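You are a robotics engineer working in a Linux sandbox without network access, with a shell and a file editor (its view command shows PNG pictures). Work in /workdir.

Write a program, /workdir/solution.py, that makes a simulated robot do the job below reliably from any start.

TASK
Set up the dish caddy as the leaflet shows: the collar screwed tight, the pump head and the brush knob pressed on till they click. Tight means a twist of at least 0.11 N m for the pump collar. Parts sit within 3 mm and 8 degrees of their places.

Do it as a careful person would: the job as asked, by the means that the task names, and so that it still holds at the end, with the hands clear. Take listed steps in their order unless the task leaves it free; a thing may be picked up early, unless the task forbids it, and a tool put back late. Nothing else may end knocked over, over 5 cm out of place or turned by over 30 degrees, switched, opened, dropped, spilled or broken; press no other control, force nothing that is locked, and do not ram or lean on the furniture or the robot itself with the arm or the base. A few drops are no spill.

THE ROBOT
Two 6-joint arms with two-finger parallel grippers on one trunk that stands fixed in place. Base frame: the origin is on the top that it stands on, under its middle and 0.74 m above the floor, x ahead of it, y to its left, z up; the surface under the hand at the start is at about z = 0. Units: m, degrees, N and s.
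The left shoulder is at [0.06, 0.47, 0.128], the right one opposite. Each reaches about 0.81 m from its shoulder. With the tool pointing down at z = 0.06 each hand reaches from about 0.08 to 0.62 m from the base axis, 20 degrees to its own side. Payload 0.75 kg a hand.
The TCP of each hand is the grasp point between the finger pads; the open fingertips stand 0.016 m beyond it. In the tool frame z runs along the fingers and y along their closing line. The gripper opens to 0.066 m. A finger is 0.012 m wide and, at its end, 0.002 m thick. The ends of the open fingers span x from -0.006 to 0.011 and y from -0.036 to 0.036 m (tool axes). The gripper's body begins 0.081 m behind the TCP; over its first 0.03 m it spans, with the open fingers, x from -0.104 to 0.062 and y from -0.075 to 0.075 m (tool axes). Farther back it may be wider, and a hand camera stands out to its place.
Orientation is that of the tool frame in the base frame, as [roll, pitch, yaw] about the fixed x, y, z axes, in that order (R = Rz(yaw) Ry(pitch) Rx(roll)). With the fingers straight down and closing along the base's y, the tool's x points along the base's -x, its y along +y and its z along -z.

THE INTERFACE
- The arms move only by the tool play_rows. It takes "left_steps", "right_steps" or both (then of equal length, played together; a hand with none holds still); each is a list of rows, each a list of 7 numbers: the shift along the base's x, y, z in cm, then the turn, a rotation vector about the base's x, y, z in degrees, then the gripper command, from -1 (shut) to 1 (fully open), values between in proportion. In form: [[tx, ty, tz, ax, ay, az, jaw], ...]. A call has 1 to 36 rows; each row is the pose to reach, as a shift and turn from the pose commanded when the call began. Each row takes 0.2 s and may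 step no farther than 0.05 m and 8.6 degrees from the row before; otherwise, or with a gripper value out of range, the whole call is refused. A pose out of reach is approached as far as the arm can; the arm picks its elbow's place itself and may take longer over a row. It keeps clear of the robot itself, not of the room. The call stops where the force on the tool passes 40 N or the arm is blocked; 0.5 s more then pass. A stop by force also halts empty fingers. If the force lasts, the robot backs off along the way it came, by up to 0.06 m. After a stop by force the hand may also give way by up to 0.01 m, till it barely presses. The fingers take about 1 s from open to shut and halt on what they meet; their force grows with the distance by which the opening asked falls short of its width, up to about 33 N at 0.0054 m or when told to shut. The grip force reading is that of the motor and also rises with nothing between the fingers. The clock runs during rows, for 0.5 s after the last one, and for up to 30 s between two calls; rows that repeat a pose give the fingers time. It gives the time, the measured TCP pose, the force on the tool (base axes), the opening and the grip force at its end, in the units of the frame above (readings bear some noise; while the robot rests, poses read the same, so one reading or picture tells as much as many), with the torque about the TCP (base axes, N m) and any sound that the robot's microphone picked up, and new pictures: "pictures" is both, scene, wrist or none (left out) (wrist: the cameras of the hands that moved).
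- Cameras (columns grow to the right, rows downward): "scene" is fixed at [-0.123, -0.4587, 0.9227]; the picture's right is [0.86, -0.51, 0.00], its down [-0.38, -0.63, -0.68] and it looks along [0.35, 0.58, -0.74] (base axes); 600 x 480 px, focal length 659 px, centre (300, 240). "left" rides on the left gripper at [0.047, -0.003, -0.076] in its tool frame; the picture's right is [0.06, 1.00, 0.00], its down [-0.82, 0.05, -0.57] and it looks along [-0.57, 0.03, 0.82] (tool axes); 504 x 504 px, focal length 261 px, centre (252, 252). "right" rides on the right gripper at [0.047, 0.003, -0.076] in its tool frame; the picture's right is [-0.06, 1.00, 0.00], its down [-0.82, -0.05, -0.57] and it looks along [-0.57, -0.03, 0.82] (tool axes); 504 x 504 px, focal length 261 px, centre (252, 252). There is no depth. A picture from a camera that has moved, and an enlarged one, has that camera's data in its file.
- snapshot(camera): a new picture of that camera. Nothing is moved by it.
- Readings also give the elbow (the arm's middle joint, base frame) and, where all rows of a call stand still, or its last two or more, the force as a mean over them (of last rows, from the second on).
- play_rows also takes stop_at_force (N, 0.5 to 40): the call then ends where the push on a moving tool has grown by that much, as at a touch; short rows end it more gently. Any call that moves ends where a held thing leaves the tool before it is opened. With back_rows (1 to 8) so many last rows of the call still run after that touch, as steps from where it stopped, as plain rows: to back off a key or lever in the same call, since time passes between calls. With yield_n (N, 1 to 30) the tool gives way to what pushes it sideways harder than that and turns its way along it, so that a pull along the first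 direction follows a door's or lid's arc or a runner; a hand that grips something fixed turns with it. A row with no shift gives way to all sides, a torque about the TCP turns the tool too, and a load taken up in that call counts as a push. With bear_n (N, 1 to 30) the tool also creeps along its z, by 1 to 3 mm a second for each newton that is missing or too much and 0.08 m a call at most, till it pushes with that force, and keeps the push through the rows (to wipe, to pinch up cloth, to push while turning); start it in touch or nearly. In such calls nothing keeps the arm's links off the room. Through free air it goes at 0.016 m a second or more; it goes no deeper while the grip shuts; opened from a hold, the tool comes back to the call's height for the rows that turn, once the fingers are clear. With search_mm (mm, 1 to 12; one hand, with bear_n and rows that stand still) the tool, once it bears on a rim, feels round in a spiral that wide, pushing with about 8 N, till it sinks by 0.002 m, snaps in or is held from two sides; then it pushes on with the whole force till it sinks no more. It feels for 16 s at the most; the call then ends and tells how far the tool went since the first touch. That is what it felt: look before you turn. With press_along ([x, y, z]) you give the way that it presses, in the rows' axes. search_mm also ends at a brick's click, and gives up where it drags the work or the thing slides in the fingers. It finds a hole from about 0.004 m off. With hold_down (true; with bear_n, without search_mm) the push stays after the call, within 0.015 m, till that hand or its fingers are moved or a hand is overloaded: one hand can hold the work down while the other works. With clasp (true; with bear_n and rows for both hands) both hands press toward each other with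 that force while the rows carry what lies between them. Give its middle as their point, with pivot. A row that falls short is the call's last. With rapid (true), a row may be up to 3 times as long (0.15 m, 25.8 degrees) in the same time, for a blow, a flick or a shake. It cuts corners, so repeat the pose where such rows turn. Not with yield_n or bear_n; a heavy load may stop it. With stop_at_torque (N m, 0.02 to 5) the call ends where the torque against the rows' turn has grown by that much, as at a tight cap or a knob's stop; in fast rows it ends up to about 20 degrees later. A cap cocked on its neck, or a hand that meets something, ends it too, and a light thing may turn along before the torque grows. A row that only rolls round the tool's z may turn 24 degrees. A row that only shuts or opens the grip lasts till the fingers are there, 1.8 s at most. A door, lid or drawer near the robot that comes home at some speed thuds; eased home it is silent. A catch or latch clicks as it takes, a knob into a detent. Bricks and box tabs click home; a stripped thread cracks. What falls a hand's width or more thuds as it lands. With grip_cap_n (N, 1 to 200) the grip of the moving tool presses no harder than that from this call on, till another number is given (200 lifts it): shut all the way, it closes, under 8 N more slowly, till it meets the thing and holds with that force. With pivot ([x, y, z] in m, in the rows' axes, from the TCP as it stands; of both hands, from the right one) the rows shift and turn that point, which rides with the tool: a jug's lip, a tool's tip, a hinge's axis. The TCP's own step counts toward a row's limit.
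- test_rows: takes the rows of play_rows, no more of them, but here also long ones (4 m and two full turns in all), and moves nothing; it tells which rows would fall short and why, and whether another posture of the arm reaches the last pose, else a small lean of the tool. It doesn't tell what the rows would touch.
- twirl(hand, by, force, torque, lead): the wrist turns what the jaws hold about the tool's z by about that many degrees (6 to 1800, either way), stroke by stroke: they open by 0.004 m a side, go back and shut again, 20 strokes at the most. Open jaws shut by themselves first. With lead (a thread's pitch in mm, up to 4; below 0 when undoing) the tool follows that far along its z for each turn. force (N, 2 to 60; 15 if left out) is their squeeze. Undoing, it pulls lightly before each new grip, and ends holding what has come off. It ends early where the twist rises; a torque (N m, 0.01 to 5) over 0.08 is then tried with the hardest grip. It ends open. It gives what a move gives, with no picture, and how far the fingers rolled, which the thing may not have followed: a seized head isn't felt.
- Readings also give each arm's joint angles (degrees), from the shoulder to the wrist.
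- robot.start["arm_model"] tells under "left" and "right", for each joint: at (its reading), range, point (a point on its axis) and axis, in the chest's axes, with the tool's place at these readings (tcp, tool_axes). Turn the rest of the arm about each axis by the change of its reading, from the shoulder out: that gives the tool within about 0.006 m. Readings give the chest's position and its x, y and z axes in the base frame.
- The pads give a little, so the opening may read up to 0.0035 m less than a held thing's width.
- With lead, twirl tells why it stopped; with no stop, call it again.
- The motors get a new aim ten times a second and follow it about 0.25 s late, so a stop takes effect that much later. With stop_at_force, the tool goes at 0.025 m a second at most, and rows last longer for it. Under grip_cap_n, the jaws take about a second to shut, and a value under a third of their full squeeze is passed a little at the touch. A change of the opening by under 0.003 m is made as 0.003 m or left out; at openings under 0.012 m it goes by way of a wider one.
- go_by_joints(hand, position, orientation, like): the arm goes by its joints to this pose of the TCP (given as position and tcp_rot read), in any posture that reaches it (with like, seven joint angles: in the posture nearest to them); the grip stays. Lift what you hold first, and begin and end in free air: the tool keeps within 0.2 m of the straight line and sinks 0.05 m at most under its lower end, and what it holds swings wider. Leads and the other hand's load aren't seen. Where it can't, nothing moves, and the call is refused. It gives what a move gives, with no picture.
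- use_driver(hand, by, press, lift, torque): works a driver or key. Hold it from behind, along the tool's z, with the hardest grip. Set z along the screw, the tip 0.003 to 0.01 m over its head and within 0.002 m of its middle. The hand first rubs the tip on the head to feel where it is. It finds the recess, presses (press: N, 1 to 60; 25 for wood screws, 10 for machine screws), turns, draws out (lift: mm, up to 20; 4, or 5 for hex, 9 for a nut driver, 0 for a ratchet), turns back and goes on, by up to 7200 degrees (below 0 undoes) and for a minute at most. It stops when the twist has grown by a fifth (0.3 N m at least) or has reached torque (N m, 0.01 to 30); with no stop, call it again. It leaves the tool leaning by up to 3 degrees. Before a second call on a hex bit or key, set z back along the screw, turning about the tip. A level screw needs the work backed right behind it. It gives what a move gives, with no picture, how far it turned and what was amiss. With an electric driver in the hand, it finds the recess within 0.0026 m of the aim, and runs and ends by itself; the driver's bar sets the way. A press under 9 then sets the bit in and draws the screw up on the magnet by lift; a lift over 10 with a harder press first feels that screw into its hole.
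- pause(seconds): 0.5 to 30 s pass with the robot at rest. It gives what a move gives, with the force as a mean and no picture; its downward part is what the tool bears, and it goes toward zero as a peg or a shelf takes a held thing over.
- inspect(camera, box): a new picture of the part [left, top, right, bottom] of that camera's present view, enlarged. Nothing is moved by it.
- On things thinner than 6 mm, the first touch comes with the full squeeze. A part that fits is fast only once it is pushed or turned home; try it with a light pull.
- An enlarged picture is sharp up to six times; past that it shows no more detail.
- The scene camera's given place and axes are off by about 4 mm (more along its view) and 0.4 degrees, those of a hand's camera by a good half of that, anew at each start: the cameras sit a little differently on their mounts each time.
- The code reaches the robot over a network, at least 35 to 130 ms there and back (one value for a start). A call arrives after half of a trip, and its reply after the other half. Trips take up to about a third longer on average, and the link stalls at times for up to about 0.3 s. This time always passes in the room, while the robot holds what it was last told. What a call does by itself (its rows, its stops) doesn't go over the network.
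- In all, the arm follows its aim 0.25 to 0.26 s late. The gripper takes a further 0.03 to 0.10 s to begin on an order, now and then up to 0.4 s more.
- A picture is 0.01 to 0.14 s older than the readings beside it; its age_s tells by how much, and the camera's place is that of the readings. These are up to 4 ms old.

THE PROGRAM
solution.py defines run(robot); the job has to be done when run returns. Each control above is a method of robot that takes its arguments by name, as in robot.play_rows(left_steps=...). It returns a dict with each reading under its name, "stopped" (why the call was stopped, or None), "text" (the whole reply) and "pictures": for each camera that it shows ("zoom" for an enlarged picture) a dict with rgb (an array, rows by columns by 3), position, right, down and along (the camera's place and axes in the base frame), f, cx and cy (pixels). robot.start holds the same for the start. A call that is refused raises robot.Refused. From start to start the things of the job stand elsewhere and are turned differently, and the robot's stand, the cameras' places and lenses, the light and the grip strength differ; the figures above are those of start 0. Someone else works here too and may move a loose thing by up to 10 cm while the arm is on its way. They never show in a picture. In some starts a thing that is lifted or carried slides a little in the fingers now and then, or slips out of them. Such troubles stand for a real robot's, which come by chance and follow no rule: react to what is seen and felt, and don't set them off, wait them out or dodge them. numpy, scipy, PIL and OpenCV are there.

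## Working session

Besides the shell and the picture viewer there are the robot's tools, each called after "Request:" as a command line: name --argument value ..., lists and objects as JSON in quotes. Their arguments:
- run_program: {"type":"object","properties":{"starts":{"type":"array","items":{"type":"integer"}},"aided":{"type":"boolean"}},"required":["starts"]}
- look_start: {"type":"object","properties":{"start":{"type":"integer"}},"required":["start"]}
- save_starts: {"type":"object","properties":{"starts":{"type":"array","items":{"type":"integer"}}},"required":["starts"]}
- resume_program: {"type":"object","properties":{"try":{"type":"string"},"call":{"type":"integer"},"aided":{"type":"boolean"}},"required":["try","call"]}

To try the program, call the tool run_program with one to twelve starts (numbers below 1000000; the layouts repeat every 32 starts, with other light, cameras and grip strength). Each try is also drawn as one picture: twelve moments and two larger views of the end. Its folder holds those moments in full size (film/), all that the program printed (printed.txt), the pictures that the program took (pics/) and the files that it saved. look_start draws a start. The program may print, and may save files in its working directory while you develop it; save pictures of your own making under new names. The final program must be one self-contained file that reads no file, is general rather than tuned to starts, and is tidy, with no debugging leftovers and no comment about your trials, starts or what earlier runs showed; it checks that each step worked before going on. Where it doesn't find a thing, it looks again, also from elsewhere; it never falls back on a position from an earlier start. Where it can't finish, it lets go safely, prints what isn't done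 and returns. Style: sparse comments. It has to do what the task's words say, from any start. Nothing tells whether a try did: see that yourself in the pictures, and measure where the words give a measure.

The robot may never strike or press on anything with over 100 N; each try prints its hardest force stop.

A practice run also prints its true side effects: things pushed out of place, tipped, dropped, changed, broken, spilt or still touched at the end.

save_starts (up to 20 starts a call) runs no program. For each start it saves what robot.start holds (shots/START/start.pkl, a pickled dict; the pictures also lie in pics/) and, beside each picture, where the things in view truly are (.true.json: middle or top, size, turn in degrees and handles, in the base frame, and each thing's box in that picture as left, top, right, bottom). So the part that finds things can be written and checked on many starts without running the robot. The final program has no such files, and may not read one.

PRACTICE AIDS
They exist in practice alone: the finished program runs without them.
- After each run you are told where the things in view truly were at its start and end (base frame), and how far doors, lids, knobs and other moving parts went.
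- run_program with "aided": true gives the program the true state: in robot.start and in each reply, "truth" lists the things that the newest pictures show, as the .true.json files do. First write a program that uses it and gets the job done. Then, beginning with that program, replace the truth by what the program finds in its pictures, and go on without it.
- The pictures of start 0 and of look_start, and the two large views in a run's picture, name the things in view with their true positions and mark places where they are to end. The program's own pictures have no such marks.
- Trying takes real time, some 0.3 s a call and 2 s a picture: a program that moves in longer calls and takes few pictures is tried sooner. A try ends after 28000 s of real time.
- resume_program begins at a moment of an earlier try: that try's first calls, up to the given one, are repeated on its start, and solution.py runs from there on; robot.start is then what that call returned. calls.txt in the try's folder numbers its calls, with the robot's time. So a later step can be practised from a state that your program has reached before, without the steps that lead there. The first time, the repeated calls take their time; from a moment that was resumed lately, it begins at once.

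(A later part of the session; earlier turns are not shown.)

```bash
cd /workdir && ls && ls runs | tail -20 && wc -l src/*.py && diff -r src tmp/src_v10 | head -300
```

```text
build.py
dev
pics
runs
shots
solution.py
src
start0
tmp
044_start332
044_start333
044_start334
044_start335
044_start336
044_start337
044_start338
044_start339
044_start340
044_start341
045_start333
045_start338
046_start236
046_start320
046_start333
046_start338
047_start321
047_start326
047_start333
048_start321
   256 src/a_geometry.py
   209 src/b_arm.py
   213 src/c_vision.py
   137 src/d_parts.py
   111 src/e_detect.py
   146 src/f_plan.py
   369 src/g_scene.py
   744 src/h_job.py
  2185 total
diff -r src/g_scene.py tmp/src_v10/g_scene.py
26,36d25
< def perches(shape, rim):
<     """Poses of a part over its seat: straight, or tipped between two sides of the rim with a corner sunk in."""
<     poses = [pose((0, 0, height)) for height in np.linspace(0, rim, 5)]
<     for yaw, tilt in itertools.product(np.arange(0, 360, 30) * DEG, np.arange(6, 85, 6) * DEG):
<         way = np.array([np.cos(yaw), np.sin(yaw), 0])
<         half = (shape.skin @ way).max()
<         corner = way * half * np.cos(2 * tilt) + (0, 0, max(rim - half * np.sin(2 * tilt), 0))
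<         poses.append(pose(corner, turn(np.cross((0, 0, tilt), way))) @ pose(-way * half))
<     return poses
< 
< 
300,324d288
< 
<     def perch(self, views, thing, rim):
<         """Fit a supposed thing to all the ways it may lie over its seat; returns its mark."""
<         others = [other for other in self.things.values() if other.name != thing.name]
<         family = [other for other in others if thing.chain()[-1] in other.chain()]
<         for view in views:
<             refine(self.sightings(view, family), {view.camera.parent: (np.eye(4), HAND_PLAY)}, (8, 6, 4, 2))
<         seated, fields, found = thing.T, [edge_field(view) for view in views], []
<         nearby = np.array([pose(shift) for shift in itertools.product(np.linspace(-5, 5, 5) * MM, repeat=3)])
<         for T in perches(thing.shape, rim):
<             thing.T = seated @ T
<             poses = thing.parent.world() @ nearby @ thing.T
<             scores = sum(outline_scores(view, field, visible_edges(view, thing, others), poses)
<                          for view, field in zip(views, fields))
<             found.append((np.max(scores), nearby[np.argmax(scores)] @ thing.T))
<         fits = []
<         for _, T in sorted(found, key=lambda entry: -entry[0])[:12]:
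<             thing.T = T
<             for reaches in ((6, 4), (3, 2)):
<                 sightings = [(view, thing, visible_edges(view, thing, others)) for view in views]
<                 matches = refine([entry for entry in sightings if len(entry[2]) > 8], {thing: (T, 3 * LOOSE)}, reaches)
<             fits.append((mark_of(matches) * ((thing.T - seated)[2, 3] > -0.003), thing.T))
<         mark, thing.T = max(fits, key=lambda fit: fit[0])
<         dev_perch(self, views, thing, seated, rim, fits)  #dev
<         return mark
diff -r src/h_job.py tmp/src_v10/h_job.py
12d11
<     Where the fingers can't follow it to its seat, it is left to slide the last drop by itself.
17c16
<                  yaws=range(0, 360, 15), leans=(-36, 36), give=4, drop=0, clicks=False, loose=False, part=None):
---
>                  yaws=range(0, 360, 15), leans=(-36, 36), give=4, clicks=False, loose=False, part=None):
20c19
<         self.gates, self.inside, self.drop = np.array(gates) * MM, inside * MM, drop * MM
---
>         self.gates, self.inside = np.array(gates) * MM, inside * MM
40c39
<     Step("basket", "caddy", (68, 6), [28], 15, 22, 38, 15, (90, 270), drop=10),
---
>     Step("basket", "caddy", (68, 6), [28], 12, 32, 38, 15, (90, 270)),
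84c83
<     def __init__(self, T, base=None, gates=(0.0,), inside=0.0035, drop=0.0, tipped=np.eye(4)):
---
>     def __init__(self, T, base=None, gates=(0.0,), inside=0.0035, tipped=np.eye(4)):
86c85
<         self.gates, self.inside, self.drop, self.tipped = gates, inside, drop, tipped
---
>         self.gates, self.inside, self.tipped = gates, inside, tipped
106c105
<         return Seat(T, base, step.gates, step.inside, step.drop)
---
>         return Seat(T, base, step.gates, step.inside)
111,112c110
<         lowest_point = apply(thing.world(), thing.shape.skin)[:, 2].min()
<         return thing.parent.world()[2, 3] + thing.parent.shape.height - lowest_point + 0.009
---
>         return thing.parent.world()[2, 3] + thing.parent.shape.height - thing.world()[2, 3] + 0.008
121,123c119,120
<         tip = step.tip + step.drop if thing.parent else step.tip
<         grasps = np.array([grasp_pose(tip, yaw, lean) for yaw in step.yaws for lean in leans])
<         taking, giving = thing.world() @ grasps, up(seat.world() @ seat.tipped @ grasps, seat.drop)
---
>         grasps = np.array([grasp_pose(step.tip, yaw, lean) for yaw in step.yaws for lean in leans])
>         taking, giving = thing.world() @ grasps, seat.world() @ seat.tipped @ grasps
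370c367
<             resting = self.over(arm, seat, seat.drop)
---
>             resting = self.over(arm, seat, 0.0)
373c370
<             for gate, end in zip(seat.gates, [*(np.array(seat.gates[1:]) + 0.006), seat.drop]):
---
>             for gate, end in zip(seat.gates, [*(np.array(seat.gates[1:]) + 0.006), 0.0]):
591,606d587
<     def is_on_base(self, arm, step):
<         """Whether a dropped part has come down on its seat, straight or not; it is then entered there."""
<         thing, seat = self.things[step.name], self.seat(step)
<         if np.linalg.norm((thing.world() - seat.world())[:2, 3]) > 0.07:
<             return False
<         trial = Thing(step.part, on_seat(seat.T, inv(seat.parent.world()) @ thing.world()), seat.parent)
<         if step.part.symmetry:
<             trial.T = trial.T @ pose(yaw=-wrap(yaw_of(inv(seat.T) @ trial.T), 2 * np.pi / step.part.symmetry))
<         views = self.views_round(arm, seat, seat.world()[2, 3] + seat.gates[0] + trial.shape.height + 0.09)
<         if self.perch(views, trial, seat.gates[0]) < CONVINCING + 0.1:
<             return False
<         thing.part = step.part
<         thing.attach(seat.parent)
<         thing.T = trial.T
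<         return True
< 
609,610d589
<         if thing.dropped and self.is_on_base(arm, STEP_OF[thing.name]):
<             return
```

```bash
cd /workdir && cp tmp/final_v10.py solution.py && cat src/h_job.py
```

```text
from g_scene import *  #dev


# --------------------------------------------------------------------- job

class Step:
    """One step of the leaflet; lengths in mm.

    The part goes to seat (x, z) on its base and passes a rim at each of the heights in gates;
    below the height inside it is safe to let go. It is gripped across width with the
    fingertips at height tip, at one of yaws and within leans, and the grip may read less by give.
    Where the fingers can't follow it to its seat, it is left to slide the last drop by itself.
    A loose part has room to lie off centre on its seat.
    """

    def __init__(self, name, base, seat, gates, inside, tip, width, force,
                 yaws=range(0, 360, 15), leans=(-36, 36), give=4, drop=0, clicks=False, loose=False, part=None):
        self.name, self.part = name, part or PARTS[name]
        self.base, self.seat = base, pose((seat[0] * MM, 0, seat[1] * MM))
        self.gates, self.inside, self.drop = np.array(gates) * MM, inside * MM, drop * MM
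        self.tip, self.width, self.give, self.force = tip * MM, width * MM, give * MM, force
        self.yaws, self.leans = np.array(yaws) * DEG, np.arange(leans[0], leans[1] + 1, 6) * DEG
        self.clicks, self.loose = clicks, loose
        self.wide, self.narrow, self.ajar = np.minimum(self.width + np.array([24, 9, 7]) * MM, OPEN)
        self.hover = self.part.shape.height - self.tip + 0.03

    def for_fallen(self, part):
        return Step(self.name, None, (0, 0), [], 0, part.middle - 8, part.width, self.force,
                    (0, 180) if part.symmetry else range(0, 360, 15), (-54, 54), self.give / MM, part=part)


STEPS = (
    Step("bottle", "caddy", (-64, 6), [28], 10, 50, 50, 33, (0, 90, 180, 270)),
    Step("pump", "bottle", (0, 13), [90], 8, 95, 12, 25, leans=(-24, 24)),
    Step("collar", "pump", (0, 86), [34, 10], 4, 3, 32.5, 25, leans=(-18, 18)),
    Step("head", "pump", (0, 110.5), [10], 7.5, 3, 21, 60, (70, 90, 110, 250, 270, 290), (-18, 18), clicks=True),
    Step("cup", "caddy", (4, 20), [14], 6, 16, 54, 15, leans=(-24, 24)),
    Step("brush", "cup", (0, 3), [23], 10, 25, 44, 20, leans=(-24, 24), loose=True),
    Step("knob", "brush", (0, 36.5), [9], 6, 5, 34, 60, leans=(-18, 18), clicks=True),
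    Step("basket", "caddy", (68, 6), [28], 15, 22, 38, 15, (90, 270), drop=10),
    Step("sponge", "basket", (0, 3), [43], 15, 52, 28, 6, (90, 270), (-12, 30), give=20, loose=True),
)
STEP_OF = {step.name: step for step in STEPS}
PLAIN = "bottle", "collar", "cup", "basket"  # these show plainly on their seats
LEANS = np.arange(-54, 55, 6) * DEG
NUDGES = np.array([(0, 0), (0, 0), (1.3, 0), (-1.3, 0), (0, 1.3), (0, -1.3), (2.5, 0), (-2.5, 0)]) * MM
PITCH, THREAD = 3.3 * MM, 730 * DEG
FIRM, TIGHT = 0.17, 0.27  # readings in N m, which include the wrist's own friction
EASY, ATTEMPTS = 3.5, 7


def on_seat(seat, T):
    """The seat's pose, turned about its axis as T is."""
    return seat @ pose(yaw=yaw_of(inv(seat) @ T))


def family_mark(marks, root):
    """How well a thing showed, going by the better half of itself and all that it carries."""
    found = sorted(mark for thing, mark in marks.items() if root in thing.chain()) or [0.0]
    return np.mean(found[len(found) // 2:])


def around(T):
    """Poses to start a fit from, since a rim's inner edge may be taken for its outer one."""
    return [T @ pose((x * MM, y * MM, 0)) for x in (0, -2, 2) for y in (0, -2, 2)]


def spun(thing, T, most=25):
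    """The poses that a part may have rolled to unseen: the head's body is round, but its spout isn't."""
    spins = sorted(range(-most, most + 1, 5), key=abs) if thing.name == "head" else (0,)
    return [T @ pose(yaw=spin * DEG) for spin in spins]


def slides(hand, xs, drops, swings):
    """Shifts in mm and swings in degrees that a part can make between the fingers."""
    down = unit(-hand.world()[2, :3] * (1, 0, 1))
    return np.array([pose(PAD + (down * drop + (x, 0, 0)) * MM, turn((0, swing * DEG, 0))) @ pose(-PAD)
                     for x, drop, swing in itertools.product(xs, drops, swings)])


class Seat(Frame):
    """Where a part is to go, on a base or on the table, and how it is to be tipped on the way."""

    def __init__(self, T, base=None, gates=(0.0,), inside=0.0035, drop=0.0, tipped=np.eye(4)):
        super().__init__(T, base)
        self.gates, self.inside, self.drop, self.tipped = gates, inside, drop, tipped


class Plan:
    """A grasp in the part's frame, and the opening and the turn of the part on its seat that go with it."""

    def __init__(self, cost, at_seat, grasp, opening, spin):
        self.cost, self.at_seat, self.grasp, self.opening, self.spin = cost, at_seat, grasp, opening, spin


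class Job(Scene):

    def __init__(self, robot):
        super().__init__(robot)
        self.done, self.mishaps, self.turned = [], [], 0.0

    def seat(self, step):
        base, T = self.things[step.base], step.seat
        if step.name == "head":
            T = T @ pose(yaw=yaw_of(self.things["caddy"].world()) - yaw_of(base.world()))
        return Seat(T, base, step.gates, step.inside, step.drop)

    def lift_for(self, thing):
        if not thing.parent:
            return 0.015
        lowest_point = apply(thing.world(), thing.shape.skin)[:, 2].min()
        return thing.parent.world()[2, 3] + thing.parent.shape.height - lowest_point + 0.009

    def aversion(self, poses):
        """A cost on tool poses like those in which something has gone wrong."""
        return sum(2 * np.exp(-np.sum(((poses - T) * (3, 3, 3, 15)) ** 2, axis=(1, 2))) for T in self.mishaps)

    def plan(self, arm, step, seat):
        thing, obstacles = self.things[step.name], self.obstacles(self.things[step.name])
        leans = step.leans if seat.parent else LEANS
        tip = step.tip + step.drop if thing.parent else step.tip
        grasps = np.array([grasp_pose(tip, yaw, lean) for yaw in step.yaws for lean in leans])
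        taking, giving = thing.world() @ grasps, up(seat.world() @ seat.tipped @ grasps, seat.drop)
        openings = step.wide, step.narrow
        takes = np.array([posture_costs(arm, [(back(taking, share * step.hover), opening) for share in (0, 0.5, 1)]
                                        + [(up(taking, self.lift_for(thing)), step.width)], obstacles)
                          for opening in openings]) + [[0], [1.5]]
        give = posture_costs(arm, [(giving, step.ajar), (back(giving, step.hover), step.ajar),
                                   (up(giving, seat.gates[0] + 0.026), step.width)], obstacles)
        shape = len(step.yaws), len(leans)
        take, give = takes.min(axis=0) + self.aversion(taking), give + self.aversion(giving)
        cost = take.reshape(shape)[:, None] + give.reshape(shape) + ((leans - leans.mean()) / (24 * DEG)) ** 2
        turns = step.yaws[:, None] - step.yaws
        if thing.part.symmetry:
            cost[np.abs(wrap(turns, 2 * np.pi / thing.part.symmetry)) > DEG] = np.inf
        i, j, k = np.unravel_index(cost.argmin(), cost.shape)
        best = i * shape[1] + k
        plan = Plan(cost.min(), give.min(), grasps[best], openings[takes[:, best].argmin()], -turns[i, j])
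        plan.info = np.round([cost.min(), step.yaws[i] / DEG, step.yaws[j] / DEG, leans[k] / DEG], 1)  #dev
        return plan

    def spots(self, arm, thing, part):
        """Places on the table with room for the part, that this arm and the left one reach well."""
        cells = grid((0.26, 0.22), (0.14, 0.26), 0.02, 0.0).reshape(-1, 3)
        room = np.min([other.shape.distance(apply(inv(other.world()), cells + (0, 0, 0.01)))
                       for other in self.obstacles(thing)], axis=0) - part.shape.radius
        reaches = np.array([np.hypot(*(cells - each.shoulder)[:, :2].T) for each in (arm, self.left)])
        cost = (np.linalg.norm(cells - thing.world()[:3, 3], axis=1) - 3 * room.clip(max=0.06)
                + 4 * (reaches - 0.48).clip(0).sum(axis=0) + 4 * (0.25 - reaches[1]).clip(0))
        cost[room < 0.02], spots = np.inf, []
        while len(spots) < 4 and np.isfinite(cost.min()):
            cell = cells[cost.argmin()]
            cost[np.linalg.norm(cells - cell, axis=1) < 0.06] = np.inf
            spots.append(cell)
        return spots

    def rests(self, arm, thing, part, symmetry, tipped=np.eye(4)):
        """Seats where the part may wait: on the table, or for the pump in its holder."""
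        yaws = np.arange(0, 360 / symmetry if symmetry else 1, 45) * DEG
        if part is PARTS["pump"]:
            return [Seat(IN_HOLDER @ pose(yaw=yaw), self.things["holder"], [0.038], tipped=tipped) for yaw in yaws]
        return [Seat(pose(spot, yaw=np.arctan2(*(spot - self.left.shoulder)[1::-1]) + yaw), tipped=tipped)
                for spot in self.spots(arm, thing, part) for yaw in yaws]

    def relays(self, step, goal):
        """Ways to set the part down in a better place first, each as (cost, arm, seat)."""
        thing = self.things[step.name]
        for arm in self.arms:
            for seat in self.rests(arm, thing, thing.part, thing.part.symmetry):
                first = self.plan(arm, step, seat)
                if np.isfinite(first.cost):
                    place, thing.T = thing.T, seat.T @ pose(yaw=first.spin)
                    second = self.plan(self.left, step, goal)
                    thing.T = place
                    yield first.cost / 2 + second.cost + (2 if arm is self.right else 1), arm, seat

    def bring_nearer(self, step, goal):
        thing, direct = self.things[step.name], self.plan(self.left, step, goal)
        if direct.cost < EASY or thing.parent:
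            return
        cost, arm, seat = min(self.relays(step, goal), key=lambda relay: relay[0], default=(np.inf, None, None))
        dev_note("relay?", direct.cost, cost, arm and arm.side, seat and seat.T[:2, 3] / MM)  #dev
        if cost >= direct.cost:
            return
        if arm is self.right:
            self.park(self.left)
            self.prepare(arm, thing)
        self.put(arm, seat, self.pick(arm, step, seat))
        self.release(arm, seat)
        if arm is self.right:
            self.park(arm)

    def prepare(self, arm, thing):
        """Calibrate the second arm on the thing that it is to fetch."""
        if arm.mount is None:
            self.measure_mount(arm)
        arm.error = np.zeros(18)
        self.gauge(arm, self.views_round(arm, thing), thing)

    def sight(self, arm, thing):
        """Look at a thing, and at what it stands on; returns whether that is still where it was."""
        view, marks = self.look(arm)
        root = thing.chain()[-1]
        mark, was, hand = family_mark(marks, root), root.T, arm.hand.T
        if mark > CERTAIN:
            return view, True
        arm.hand.T, reach = np.eye(4), 0.025 if mark > CONVINCING + 0.1 else 0.12
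        if self.identify([root.part], [view], was[:2, 3], (reach, reach)):
            self.refit(view, root, around(root.T), ON_TABLE)
            if family_mark(self.fit(arm, view), root) > max(mark, CONVINCING):
                return view, np.linalg.norm(root.T[:3, 3] - was[:3, 3]) < 0.012
        root.T, arm.hand.T = was, hand
        if mark > CONVINCING:
            return view, family_mark(self.fit(arm, view), root) > CONVINCING
        self.search_for(root.name)
        return view, False

    def search_for(self, name):
        self.park(self.right)
        self.find(name)

    def take_hold(self, arm, step, seat):
        thing = self.things[step.name]
        for _ in range(3):
            plan = self.plan(arm, step, seat)
            dev_note("plan", step.name, plan.info)  #dev
            if not np.isfinite(plan.cost):
                self.cut_margin()
                self.search_for(thing.chain()[-1].name)
                raise Trouble("there is no way to grip it")
            arm.opening = plan.opening
            self.go(arm, back(thing.world() @ plan.grasp, step.hover), 0.08)
            if self.sight(arm, thing)[1]:
                break
            if arm is self.right or thing.part is not step.part:
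                raise Trouble("it has been moved")
        else:
            raise Trouble("it doesn't show clearly")
        target = thing.world() @ plan.grasp
        arm.move(back(target, step.hover - 0.02), within=1.5 * MM)
        arm.move(target, within=MM)
        self.close(arm, step)
        thing.attach(arm.hand)
        arm.held, arm.hold = thing, step
        thing.grip(pose((0, -self.grip_offset(thing, plan), 0)) @ thing.T, PAD)
        self.look(arm)
        dev_note("in hand", untwist(plan.grasp @ thing.T) / spread(1, 1, 1, 1))  #dev
        return plan.spin

    def pick(self, arm, step, seat):
        lift = self.lift_for(self.things[step.name])
        spin = self.take_hold(arm, step, seat)
        arm.retreat(up(arm.hand.world(), lift))
        return spin

    @staticmethod
    def close(arm, step):
        arm.relax()
        arm.grip(0, grip_cap_n=step.force)
        arm.grip(0)
        dev_note("gripped", arm.width / MM, arm.reply[arm.side + "_grasp_force"])  #dev
        if not -step.give < arm.width - step.width < 0.003:
            raise Trouble("the grip missed it")

    @staticmethod
    def grip_offset(thing, plan):
        """How far the gripped point was off the middle between the fingers."""
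        return apply(thing.T, apply(plan.grasp, PAD))[1]

    def check_spin(self, thing, view):
        if thing.name == "head":
            was = thing.T
            self.refit(view, thing, spun(thing, was), IN_HAND)
            T = on_seat(was, thing.T)
            thing.grip(on_seat(thing.home, T), PAD)
            thing.T = T
            dev_note("spin", yaw_of(inv(was) @ T) / DEG)  #dev

    def likely_slides(self, arm, view, floor):
        """The few poses that fit best, out of all that the held part may have slid to above that level."""
        thing, was, found, field = arm.held, arm.held.T, [], edge_field(view)
        nearby = slides(arm.hand, np.arange(-4.5, 5, 1.5), np.arange(-2.4, 3, 1.2), range(-5, 6, 2))
        for T in slides(arm.hand, [0], range(-12, 37, 6), range(-36, 37, 12)) @ was:
            thing.T = T
            if thing.world()[2, 3] > floor - 0.004:
                edges = visible_edges(view, thing, self.things.values())
                scores = outline_scores(view, field, edges, arm.hand.world() @ nearby @ T)
                found.append((scores.max(), nearby[scores.argmax()] @ T))
        thing.T = was
        return [T for _, T in sorted(found, key=lambda entry: -entry[0])[:8]]

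    def check_slide(self, arm, view, seat):
        """Find the held part again, wherever it has slid to between the fingers."""
        self.check_spin(arm.held, view)
        thing, was = arm.held, arm.held.T
        starts = self.likely_slides(arm, view, seat.world()[2, 3])
        doubt = 0.2 if thing.shape.height < 0.02 else 0.08
        fits = [(self.refit(view, thing, [was], IN_HAND) + doubt, thing.home)]
        for _ in range(2):
< truncated lines 300-423 >
...t midway between the fingers."""
        thing, here = self.things[step.name], arm.hand.world()
        openings = np.linspace(step.ajar, min(step.width + 0.032, OPEN), 7)
        gaps = np.array([clearance(np.array([here, back(here, step.hover / 2)]), opening,
                                   self.obstacles(thing)).min() for opening in openings])
        arm.grip(openings[gaps >= min(gaps[0] - 0.5 * MM, 0.003)].max(), grip_cap_n=200)
        aside = apply(inv(arm.hand.world()) @ thing.world(), gripped)[1]
        dev_note("opened", arm.width / MM, "aside", aside / MM)  #dev
        centred = arm.hand.world() @ pose((0, aside, 0))
        if abs(aside) > 0.25 * (arm.opening - step.width):
            arm.retreat(centred)
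        arm.retreat(back(centred, step.hover))

    def centre(self, arm, step):
        """Bring the held part, with a loose one that it is fixed on, to the middle of its seat."""
        base = self.things[step.base]
        base.T = base.home = on_seat(STEP_OF[base.name].seat, base.T)
        seat = Seat(base.T @ self.seat(step).T, base.parent)
        self.line_up(arm, seat, max(self.height_over(arm, seat), 0.5 * MM), (0, 0))

    @staticmethod
    def is_loose(thing):
        return thing.name in STEP_OF and STEP_OF[thing.name].loose

    def settle(self, view, thing, spin=25):
        """Fit a part within the play that its seat gives it; returns its mark."""
        if not self.is_loose(thing):
            return self.refit(view, thing, spun(thing, thing.home, spin), spread(0.5, 0.3, 0.7, 1.5))
        middle = on_seat(STEP_OF[thing.name].seat, thing.home)
        mark = self.refit(view, thing, around(middle), spread(1.2, 0.3, 0.5, 2))
        thing.home = up(levelled(thing.T), middle[2, 3])
        return mark

    def sits(self, arm, thing, home):
        """Whether a new picture shows the thing down on its seat rather than above it."""
        thing.T = thing.home = home
        view = self.look(arm)[0]
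        if self.is_loose(thing.parent):
            self.settle(view, thing.parent)
        raised = self.refit(view, thing, [up(home, z * MM) for z in (5, 10, 16, 28)], spread(0.4, 1.5, 0.8, 1.5))
        higher = thing.T
        seated = self.settle(view, thing)
        dev_note("sits?", thing.name, round(100 * seated), round(100 * raised), round((higher - home)[2, 3] / MM), untwist(inv(home) @ thing.T) / spread(1, 1, 1, 1))  #dev
        if (higher - home)[2, 3] < 0.0045:
            seated = max(seated, raised)
        if arm.clicked or seated > max(CONVINCING + (0.1 if thing.name in PLAIN else -0.05), raised - 0.15):
            thing.T = thing.home = on_seat(thing.home, thing.T)
            return True
        thing.T, thing.home = higher if raised > CONVINCING else home, None
        return False

    def confirm(self, arm, thing, home):
        if self.sits(arm, thing, home):
            return
        height = max(0.17, (thing.parent.world() @ home)[2, 3] + 0.1)
        for roll in (-90, 90):
            self.go(arm, self.overhead(arm, thing.parent.world()[:3, 3], height, roll))
            if self.sits(arm, thing, home):
                return
        raise Trouble("it doesn't sit right")

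    def wrench(self, arm, roll, sink=0.0):
        """The tool pose that grips the collar with the wrist rolled to that angle."""
        place = (self.things["pump"].world() @ STEP_OF["collar"].seat)[:3, 3]
        T = pose(place - (0, 0, sink)) @ grasp_pose(-0.003, 0, 0, PAD * (0, 1, 1))
        return T @ pose(yaw=roll - arm.joints(T @ inv(arm.hand.T))[5])

    def roll(self, arm, end, sink=0.0):
        rolls = np.linspace(arm.q[5], end, int(abs(end - arm.q[5]) / (6 * DEG)) + 2)[1:]
        arm.follow([arm.joints(self.wrench(arm, roll, sink) @ inv(arm.hand.T)) for roll in rolls])

    def sweep(self, arm, opening):
        """The longest run of wrist angles that is free round the collar."""
        rolls = np.arange(-156, 157, 12) * DEG
        poses = np.array([self.wrench(arm, roll) for roll in rolls])
        clear = clearance(poses, opening, self.obstacles(self.things["collar"], self.things["pump"])) > 0.003
        runs, _ = ndimage.label(clear & arm.allows(arm.joints(poses)))
        rolls = rolls[runs == np.bincount(runs, runs > 0).argmax()]
        if len(rolls) < 4 or not runs.any():
            raise Trouble("there is no room to turn it")
        return rolls[0], rolls[-1]

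    def stroke(self, arm, first, last):
        """Turn the gripped collar on, in small steps near the thread's end; returns whether it is tight."""
        roll, firm = first, 0
        while roll < last or firm:
            by = 3 * DEG if firm else 6 * DEG if self.turned > THREAD - 75 * DEG else 24 * DEG
            roll, self.turned = roll + by, self.turned + by
            self.roll(arm, roll, MM + PITCH * (roll - first) / (2 * np.pi))
            dev_note("turn", round(self.turned / DEG), round(100 * arm.torque), arm.push, arm.miss(self.wrench(arm, roll)) / MM)  #dev
            firm = firm + 1 if arm.torque > FIRM else 0
            if arm.torque > TIGHT or firm > 3:
                return True
        return False

    def screw(self, arm, step):
        collar, opening = self.things["collar"], step.width + 0.012
        first, last = self.sweep(arm, opening)
        arm.opening = opening
        self.go(arm, back(self.wrench(arm, first), 0.05), 0.03)
        while self.turned < 2 * THREAD:
            if not self.sight(arm, collar)[1]:
                raise Trouble("the caddy has been moved")
            arm.move(self.wrench(arm, first), within=0.6 * MM)
            self.close(arm, step)
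            tight = self.stroke(arm, first, last - 12 * DEG)
            arm.grip(opening, grip_cap_n=200)
            collar.T = collar.home = up(step.seat, -PITCH * min(self.turned, THREAD) / (2 * np.pi))
            if tight:
                arm.retreat(back(arm.hand.world(), 0.05))
                if self.turned < THREAD - 90 * DEG:
                    raise Trouble("the twist rises before the thread's end")
                return self.confirm(arm, collar, up(step.seat, -PITCH * THREAD / (2 * np.pi)))
            self.roll(arm, first)
        raise Trouble("it doesn't come tight")

    def misfit(self, step):
        """How far a seated part is off its place, as a share of what is allowed."""
        thing = self.things[step.name]
        T = inv(self.things["caddy"].world()) @ thing.world()
        if step.name == "head":
            return abs(yaw_of(T)) / (8 * DEG)
        if step.loose or self.is_loose(thing.parent):
            return np.hypot(T[0, 3] - STEP_OF[thing.chain()[-2].name].seat[0, 3], T[1, 3]) / (3 * MM)
        return 0.0

    def insert(self, arm, step):
        seat = self.seat(step)
        self.bring_nearer(step, seat)
        self.put(arm, seat, self.pick(arm, step, seat))
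        if step.clicks:
            self.press(arm, self.over(arm, seat, 0.0), 0.013)
        if step.loose or (arm.clicked and self.is_loose(seat.parent)):
            self.centre(arm, step)
        self.release(arm, seat)

    def landing(self, arm, step):
        """The best seat to tip a fallen part onto."""
        thing, better = self.things[step.name], step.part.better
        seats = self.rests(arm, thing, better, 1, better.shape.rest @ thing.shape.upright)
        if not seats:
            raise Trouble("there is no place to stand it up")
        plans = [self.plan(arm, step, seat) for seat in seats]
        return seats[np.lexsort([[plan.at_seat for plan in plans], [plan.cost for plan in plans]])[0]]

    def tip_back(self, arm, thing):
        """Turn a fallen part in the air toward standing, and set it down."""
        part = thing.part
        step = STEP_OF[part.name].for_fallen(part)
        self.bring_nearer(step, self.landing(arm, step))
        seat = self.landing(arm, step)
        spin = self.pick(arm, step, seat)
        thing.part, thing.shape = part.better, part.better.shape
        thing.grip(thing.T @ pose(yaw=-spin) @ inv(seat.tipped), PAD)
        self.put(arm, seat, 0.0)
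        self.release(arm, seat)

    def is_back_in_holder(self, arm, pump):
        holder = self.things["holder"]
        marks = [judge(view, Thing(PARTS["pump"], IN_HOLDER, holder), [holder])[0]
                 for view in self.views_round(arm, holder, 0.2)]
        dev_note("in holder?", np.array(marks) * 100)  #dev
        if marks and np.median(marks) > DOUBTFUL:
            pump.part = PARTS["pump"]
            pump.attach(holder)
            pump.T = pump.home = IN_HOLDER
        return pump.parent is holder

    def is_on_base(self, arm, step):
        """Whether a dropped part has come down on its seat, straight or not; it is then entered there."""
        thing, seat = self.things[step.name], self.seat(step)
        if np.linalg.norm((thing.world() - seat.world())[:2, 3]) > 0.07:
            return False
        trial = Thing(step.part, on_seat(seat.T, inv(seat.parent.world()) @ thing.world()), seat.parent)
        if step.part.symmetry:
            trial.T = trial.T @ pose(yaw=-wrap(yaw_of(inv(seat.T) @ trial.T), 2 * np.pi / step.part.symmetry))
        views = self.views_round(arm, seat, seat.world()[2, 3] + seat.gates[0] + trial.shape.height + 0.09)
        if self.perch(views, trial, seat.gates[0]) < CONVINCING + 0.1:
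            return False
        thing.part = step.part
        thing.attach(seat.parent)
        thing.T = trial.T
        return True

    def stand_up(self, arm, thing):
        """Find a dropped part and tip it upright; it may have lain the other way round, so check that too."""
        if thing.dropped and self.is_on_base(arm, STEP_OF[thing.name]):
            return
        for _ in range(3):
            if thing.name == "pump" and self.is_back_in_holder(arm, thing):
                return
            self.search_for(thing.name)
            self.tell_pose(thing)
            if not thing.part.better:
                return
            while thing.part.better:
                self.tip_back(arm, thing)
            thing.fall()
        raise Trouble("it doesn't stand up")

    def adjust(self, arm, step):
        thing = self.things[step.name]
        self.take_hold(arm, step, self.seat(step))
        self.centre(arm, step)
        self.release(arm, self.seat(step))
        self.confirm(arm, thing, thing.T)

    def straighten(self, arm, step, limits, afresh):
        """Adjust a seated part until its misfit is under a limit; afresh, look down on it first."""
        thing = self.things[step.name]
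        for limit in limits:
            if afresh:
                self.go(arm, self.plumb(arm, thing))
                self.settle(self.look(arm)[0], thing.parent if self.is_loose(thing.parent) else thing, 180)
            dev_note("misfit", step.name, round(100 * self.misfit(step)), dev_misfit(arm, step))  #dev
            if self.misfit(step) < limit:
                return
            self.adjust(arm, step)

    def do(self, step, adjustments):
        arm = self.left
        if step.name not in self.things:
            self.find("holder" if step.name == "pump" else step.name)
        thing = self.things[step.name]
        if thing.dropped or thing.part.better:
            self.stand_up(arm, thing)
        fastened = arm.clicked or (step.name == "collar" and self.turned > 0)
        if not fastened and (thing.home is None or thing.parent is not self.things[step.base]):
            self.insert(arm, step)
        if thing.home is None:
            self.confirm(arm, thing, thing.T)
        if step.name == "collar":
            self.screw(arm, step)
        if step.clicks and not arm.clicked:
            self.press_on_top(arm, thing)
            self.confirm(arm, thing, thing.home)
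            if not arm.clicked:
                raise Trouble("it doesn't click")
        self.straighten(arm, step, (0.45, 0.55, 0.7)[:adjustments], step.name == "sponge")

    def review(self, step, adjustments):
        self.straighten(self.left, step, (0.75, 0.85)[:adjustments], True)

    def set_aside(self, arm, choice):
        thing = arm.held
        arm.retreat(up(arm.hand.world(), 0.01))
        seats = self.rests(arm, thing, thing.part, 0)
        if not seats:
            raise Trouble("there is no place to set it down")
        seat = seats[choice % len(seats)]
        seat.T = seat.T @ pose(yaw=yaw_of(inv(seat.world()) @ thing.world()))
        self.put(arm, seat, 0.0)
        self.release(arm, seat)

    def let_go(self, arm, step):
        """Get the hand empty and clear after a trouble."""
        for choice in range(5):
            try:
                if arm.held:
                    arm.grip(0)
                if arm.has_lost_hold():
                    self.lose(arm)
                if arm.held and np.linalg.norm((arm.held.world() - self.seat(step).world())[:3, 3]) < step.inside:
                    return self.release(arm, self.seat(step))
                if arm.held and choice < 3:
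                    return self.set_aside(arm, choice)
                if arm.held:
                    arm.touch_down()
                    self.lose(arm)
                if arm.opening == 0:
                    arm.grip(arm.width + 0.007, grip_cap_n=200)
                return arm.retreat(back(arm.hand.world(), 0.03))
            except Trouble as trouble:
                print(f"letting go: {trouble}")

    @staticmethod
    def lose(arm):
        arm.held.fall()
        arm.held = None

    def carry_out(self, action, step):
        self.left.clicked = step.name in self.done
        for attempt in range(ATTEMPTS):
            try:
                self.park(self.right)
                return action(step, ATTEMPTS - 1 - attempt)
            except Trouble as trouble:
                print(f"{step.name}: {trouble}")
            for arm in self.arms:
                if not arm.parked:
                    self.mishaps.append(arm.hand.world())
                    self.let_go(arm, step)
        raise Trouble(f"the {step.name} could not be fitted")

    def work(self):
        try:
            self.survey(SURVEY)
        except Trouble as trouble:
            print(f"looking round: {trouble}")
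            self.survey(SECOND_SURVEY + SURVEY)
        dev_survey(self)  #dev
        for step in STEPS:
            self.carry_out(self.do, step)
            self.done.append(step.name)
        for name in ("head", "knob"):  # these stay free to move, so later steps may have nudged them
            self.carry_out(self.review, STEP_OF[name])


def run(robot):
    robot = dev_wrap(robot)  #dev
    job = Job(robot)
    DEV_JOB.append(job)  #dev
    try:
        job.work()
    except Trouble as trouble:
        print("Stopped:", trouble)
    for arm in job.arms:
        with contextlib.suppress(Trouble):
            job.park(arm)
    missing = [step.name for step in STEPS if step.name not in job.done or job.misfit(step) > 1]
    print("Not done: " + ", ".join(missing) if missing else "The caddy is set up.")
    dev_save(job)  #dev
```

```bash
cd /workdir && cat src/f_plan.py dev/t45.py dev/x_perch2.py dev/x.py; python3 dev/t45.py 048_start321 476 basket 047_start321 2>&1 | tail -30
```

```text
from e_detect import *  #dev
from b_arm import *  #dev


# ---------------------------------------------------------------- planning

BODY = np.array([[[-32, -75, -105], [30, 75, -72]], [[-112, -22, -135], [-60, 22, -85]],
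                 [[-60, -22, -135], [-30, 22, -98]], [[30, -12, -95], [62, 12, -70]],
                 [[-32, -32, -240], [32, 32, -100]]]) * MM
# z, least x, greatest x and thickness
FINGER = np.array([[-72, -22, 24, 26], [-45, -28, 28, 26], [-15, -16, 17, 15.5], [16.5, -3, 9.5, 2.2]]) * MM
PAD = np.array([2.0, 0, 11.5]) * MM
STRIP, CLUTTER = (-0.1, 0.6), 0.105  # beside this strip of y stand other jobs' things, up to that height


def box_distance(*beyond):
    beyond = np.stack(beyond)
    return np.linalg.norm(np.maximum(beyond, 0), axis=0) + np.minimum(beyond.max(axis=0), 0)


def gripper_distance(points, opening):
    x, y, z = points[..., 0], np.abs(points[..., 1]), points[..., 2]
    body = [box_distance(np.maximum(a[0] - x, x - b[0]), y - b[1], np.maximum(a[2] - z, z - b[2])) for a, b in BODY]
    rear, front, thick = (np.interp(z, FINGER[:, 0], FINGER[:, k]) for k in (1, 2, 3))
    finger = box_distance(np.maximum(rear - x, x - front), np.maximum(opening / 2 - y, y - opening / 2 - thick),
                          np.maximum(FINGER[0, 0] - z, z - FINGER[-1, 0]))
    return np.min(body + [finger], axis=0)


def gripper_corners(opening):
    corners = [corner for box in BODY for corner in itertools.product(*box.T)]
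    return np.array(corners + [(x, side * (opening / 2 + thick), z) for z, rear, front, thick in FINGER
                               for x in (rear, front) for side in (1, -1)])


def carry(poses, points):
    return points @ np.swapaxes(poses[:, :3, :3], 1, 2) + poses[:, None, :3, 3]


def clearance(poses, opening, obstacles, held=None, tips=1):
    """The gap around the gripper, and what it holds, at each tool pose; at the fingertips it counts tips times."""

    def worth(points):
        return np.interp(points[..., 2], (-0.06, -0.005), (1, tips))

    corners = gripper_corners(opening)
    if held:
        corners = np.vstack([corners, apply(held.T, held.shape.skin)])
    weights, over_table = worth(corners), np.interp(corners[:, 2], (-0.06, -0.005), (2, 8))
    corners, inverses = carry(poses, corners), np.linalg.inv(poses)
    gap = np.full(len(poses), 1.0)
    for thing in obstacles:
        T = thing.world()
        if np.linalg.norm(poses[:, :2, 3] - T[:2, 3], axis=1).min() < 0.22 + thing.shape.radius:
            skin = carry(inverses, apply(T, thing.shape.skin))
            gap = np.min([gap, (thing.shape.distance(apply(inv(T), corners)) * weights).min(axis=1),
                          (gripper_distance(skin, opening) * worth(skin)).min(axis=1)], axis=0)
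            if held:
                gap = np.minimum(gap, held.shape.distance(apply(inv(held.T), skin)).min(axis=1))
    body = corners[:, :8 * len(BODY)]
    outside = np.maximum(np.minimum(body[..., 1] - STRIP[0], STRIP[1] - body[..., 1]), body[..., 2] - CLUTTER)
    return np.min([gap, (corners[..., 2] * over_table).min(axis=1), outside.min(axis=1).clip(0.004)], axis=0)


def fixture(position, *lofts):
    frame = Frame(pose(position))
    frame.shape = Shape(*lofts, step=5)
    return frame


def robot_fixtures(arms, margin):
    """The robot's own body, grown by a margin in mm."""

    def column(*rings, at=(0, 0)):
        return Loft(*(ring(z, radius + margin) for z, radius in rings), at=at)

    trunk = fixture((0, 0, 0), column((0, 50), (55, 50), (75, 23)),
                    column((60, 88), (115, 85), (160, 68), (250, 53), (400, 28), at=(-90, 0)))
    base = column((0, 88), (22, 88), *((z, 80) for z in range(25, 186, 20)))
    return [trunk] + [fixture((*arm.shoulder[:2], 0), base) for arm in arms]


def leaflet_fixture(foot, y):
    """A card that stands like a tent, with its near foot at that x."""
    return fixture((foot + 0.0965, y, 0), Loft(*(ring(z, 1, 96.5 - 0.36 * z, 220) for z in range(0, 266, 22))))


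def grasp_pose(tip, yaw, lean, pad=PAD):
    """The tool in a part's frame, with the fingertips at that height on its axis."""
    height = tip + FINGER[-1, 0] - pad[2] + 4 * MM * abs(np.sin(lean))
    return pose((0, 0, height), yaw=yaw) @ pose(rotation=turn((0, -lean, 0))) @ DOWN @ pose(-pad)


def lowest(arm, T):
    points = gripper_corners(arm.opening)
    if arm.held:
        points = np.vstack([points, apply(arm.held.T, arm.held.shape.skin)])
    return apply(T, points)[:, 2].min()


def lifted(arm, T, level):
    """Joints for this pose raised to a level, drawn in or leant where the arm is too short."""
    T = up(T, max(level - lowest(arm, T), 0))
    out = unit((T[:3, 3] - arm.shoulder) * (1, 1, 0))
    for inward, lean in sorted(itertools.product(np.arange(0, 0.2, 0.01), np.arange(0, 31, 5) * DEG),
                               key=lambda option: option[0] + 0.15 * option[1]):
        q = arm.joints(pose(T[:3, 3] - out * inward, turn(np.cross(out, (0, 0, lean))) @ T[:3, :3]))
        if arm.allows(q):
            return q
    return None


def route(arm, target, obstacles, floor):
    """Stations in joint space on the lowest clear way to the target."""
    goal, best = arm.joints(target), (-np.inf, None)
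    if not arm.allows(goal):
        raise Trouble("out of reach")
    for level in np.arange(floor, 0.33, 0.02):
        rise, fall = lifted(arm, arm.tool(arm.q), level), lifted(arm, target, level)
        if rise is None or fall is None:
            continue
        shares = np.linspace(0, 1, int(arm.length(rise, fall) / 0.015) + 2)
        poses = np.array([arm.tool(rise + (fall - rise) * share) for share in shares])
        gap = clearance(poses, arm.opening, obstacles, arm.held).min()
        if gap > best[0]:
            best = gap, (rise, fall, goal)
        if gap > 0.02:
            break
    if best[0] < 0.003:
        raise Trouble("no clear way")
    return best[1]


def posture_costs(arm, stages, obstacles):
    """How poor each option is, given as stages of (tool poses, opening) that it passes through."""
    cost = np.zeros(len(stages[0][0]))
    for poses, opening in stages:
        q = arm.joints(poses)
        room = np.nan_to_num(np.minimum(q - arm.LOW, arm.HIGH - q).min(axis=1))
        fine = (room > 2 * DEG) & np.isfinite(cost)
        gap = np.zeros(len(poses))
        if fine.any():
            gap[fine] = clearance(poses[fine], opening, obstacles, tips=6)
        worst = 3 * np.exp(-room.clip(0) / (8 * DEG)) + 6 * np.exp(-gap.clip(0) / 0.008)
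        cost = np.where(gap > 0, np.maximum(cost, worst), np.inf)
    return cost + 0.15 * np.abs(np.nan_to_num(q[:, 5]))
import sys,builtins,pickle;sys.path.insert(0,'/workdir')
import solution as s
from solution import *
L=pickle.load(open(f'/workdir/runs/{sys.argv[1]}/log.pkl','rb'));n=int(sys.argv[2]);name=sys.argv[3]
import base64
L0=pickle.load(open(f'/workdir/runs/{sys.argv[4] if len(sys.argv)>4 else sys.argv[1]}/log.pkl','rb'))
s.RESUME=base64.b64encode(pickle.dumps((L0['calls'][0][2],L['states'][n],n)))
class R: start=L0['calls'][0][2]; Refused=Exception
job=s.dev_restore(R);arm=job.left;t=job.things[name];step=STEP_OF[name]
builtins.print(t.world().round(3))
ob=job.obstacles(t)
for tip in (step.tip+step.drop,step.tip+step.drop+.004,step.tip+step.drop+.007):
  for yaw in step.yaws:
    G=np.array([t.world()@grasp_pose(tip,yaw,l) for l in step.leans]);q=arm.joints(G)
    builtins.print(round(tip/MM),round(yaw/DEG),'room',(np.minimum(q-arm.LOW,arm.HIGH-q).min(axis=1)/DEG).round(),'gap',(clearance(G,step.narrow,ob)/MM).round())
builtins.print([(getattr(o,'name','fix'),round(clearance(G[6:7],step.narrow,[o])[0]/MM)) for o in ob])
ATTEMPTS = 3
def true_of(job, name):
    arm = job.left; arm.play([arm.aim], pictures='both')
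    t = dev_truth(arm.reply).get(name)
    return t and f"t{t['tilt']}z{t['centre'][2] / MM:.0f}"
def spill(job, arm, step, rng):
    thing, seat = job.things[step.name], job.seat(step)
    job.pick(arm, step, seat)
    T = job.over(arm, seat, seat.gates[0] + rng.uniform(6, 20) * MM, rng.normal(0, 1.2, 2) * MM)
    T = T @ pose(PAD, turn((0, rng.uniform(-15, 15) * DEG, 0))) @ pose(-PAD)
    T = up(T, max(0, seat.world()[2, 3] + seat.gates[0] + .003 - apply(T @ thing.T, thing.shape.skin)[:, 2].min()))
    arm.move(T, within=MM)
    arm.grip(step.ajar + .006, grip_cap_n=200); job.lose(arm)
    arm.retreat(up(arm.hand.world(), .05))
def trials(job, todo):
    arm = job.left; rng = np.random.default_rng(DEV['n'])
    try:
        for name, count in todo:
            step = STEP_OF[name]; DEV['perch'] = ''
            job.carry_out(job.do, step)
            builtins.print(name, DEV['perch'][:3], true_of(job, name), end=' | ')
            for k in range(count):
                try: spill(job, arm, step, rng)
                except Trouble as e:
                    builtins.print('spill', e, end=' | '); job.let_go(arm, step)
                builtins.print(f"c{DEV['n']} {true_of(job, name)}", end=' '); DEV['perch'] = ''
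                job.carry_out(job.do, step)
                builtins.print(DEV['perch'][:3], '>', true_of(job, name), end=' | ')
            job.done.append(name)
    except Trouble as e: builtins.print('Stopped', e)
    dev_save(job)
def run(robot):
    job = dev_restore(robot); job.things['basket'].fall()
    trials(job, [('basket', 4), ('sponge', 3)])
Traceback (most recent call last):
  File "/workdir/dev/t45.py", line 9, in <module>
    job=s.dev_restore(R);arm=job.left;t=job.things[name];step=STEP_OF[name]
        ^^^^^^^^^^^^^
AttributeError: module 'solution' has no attribute 'dev_restore'
```

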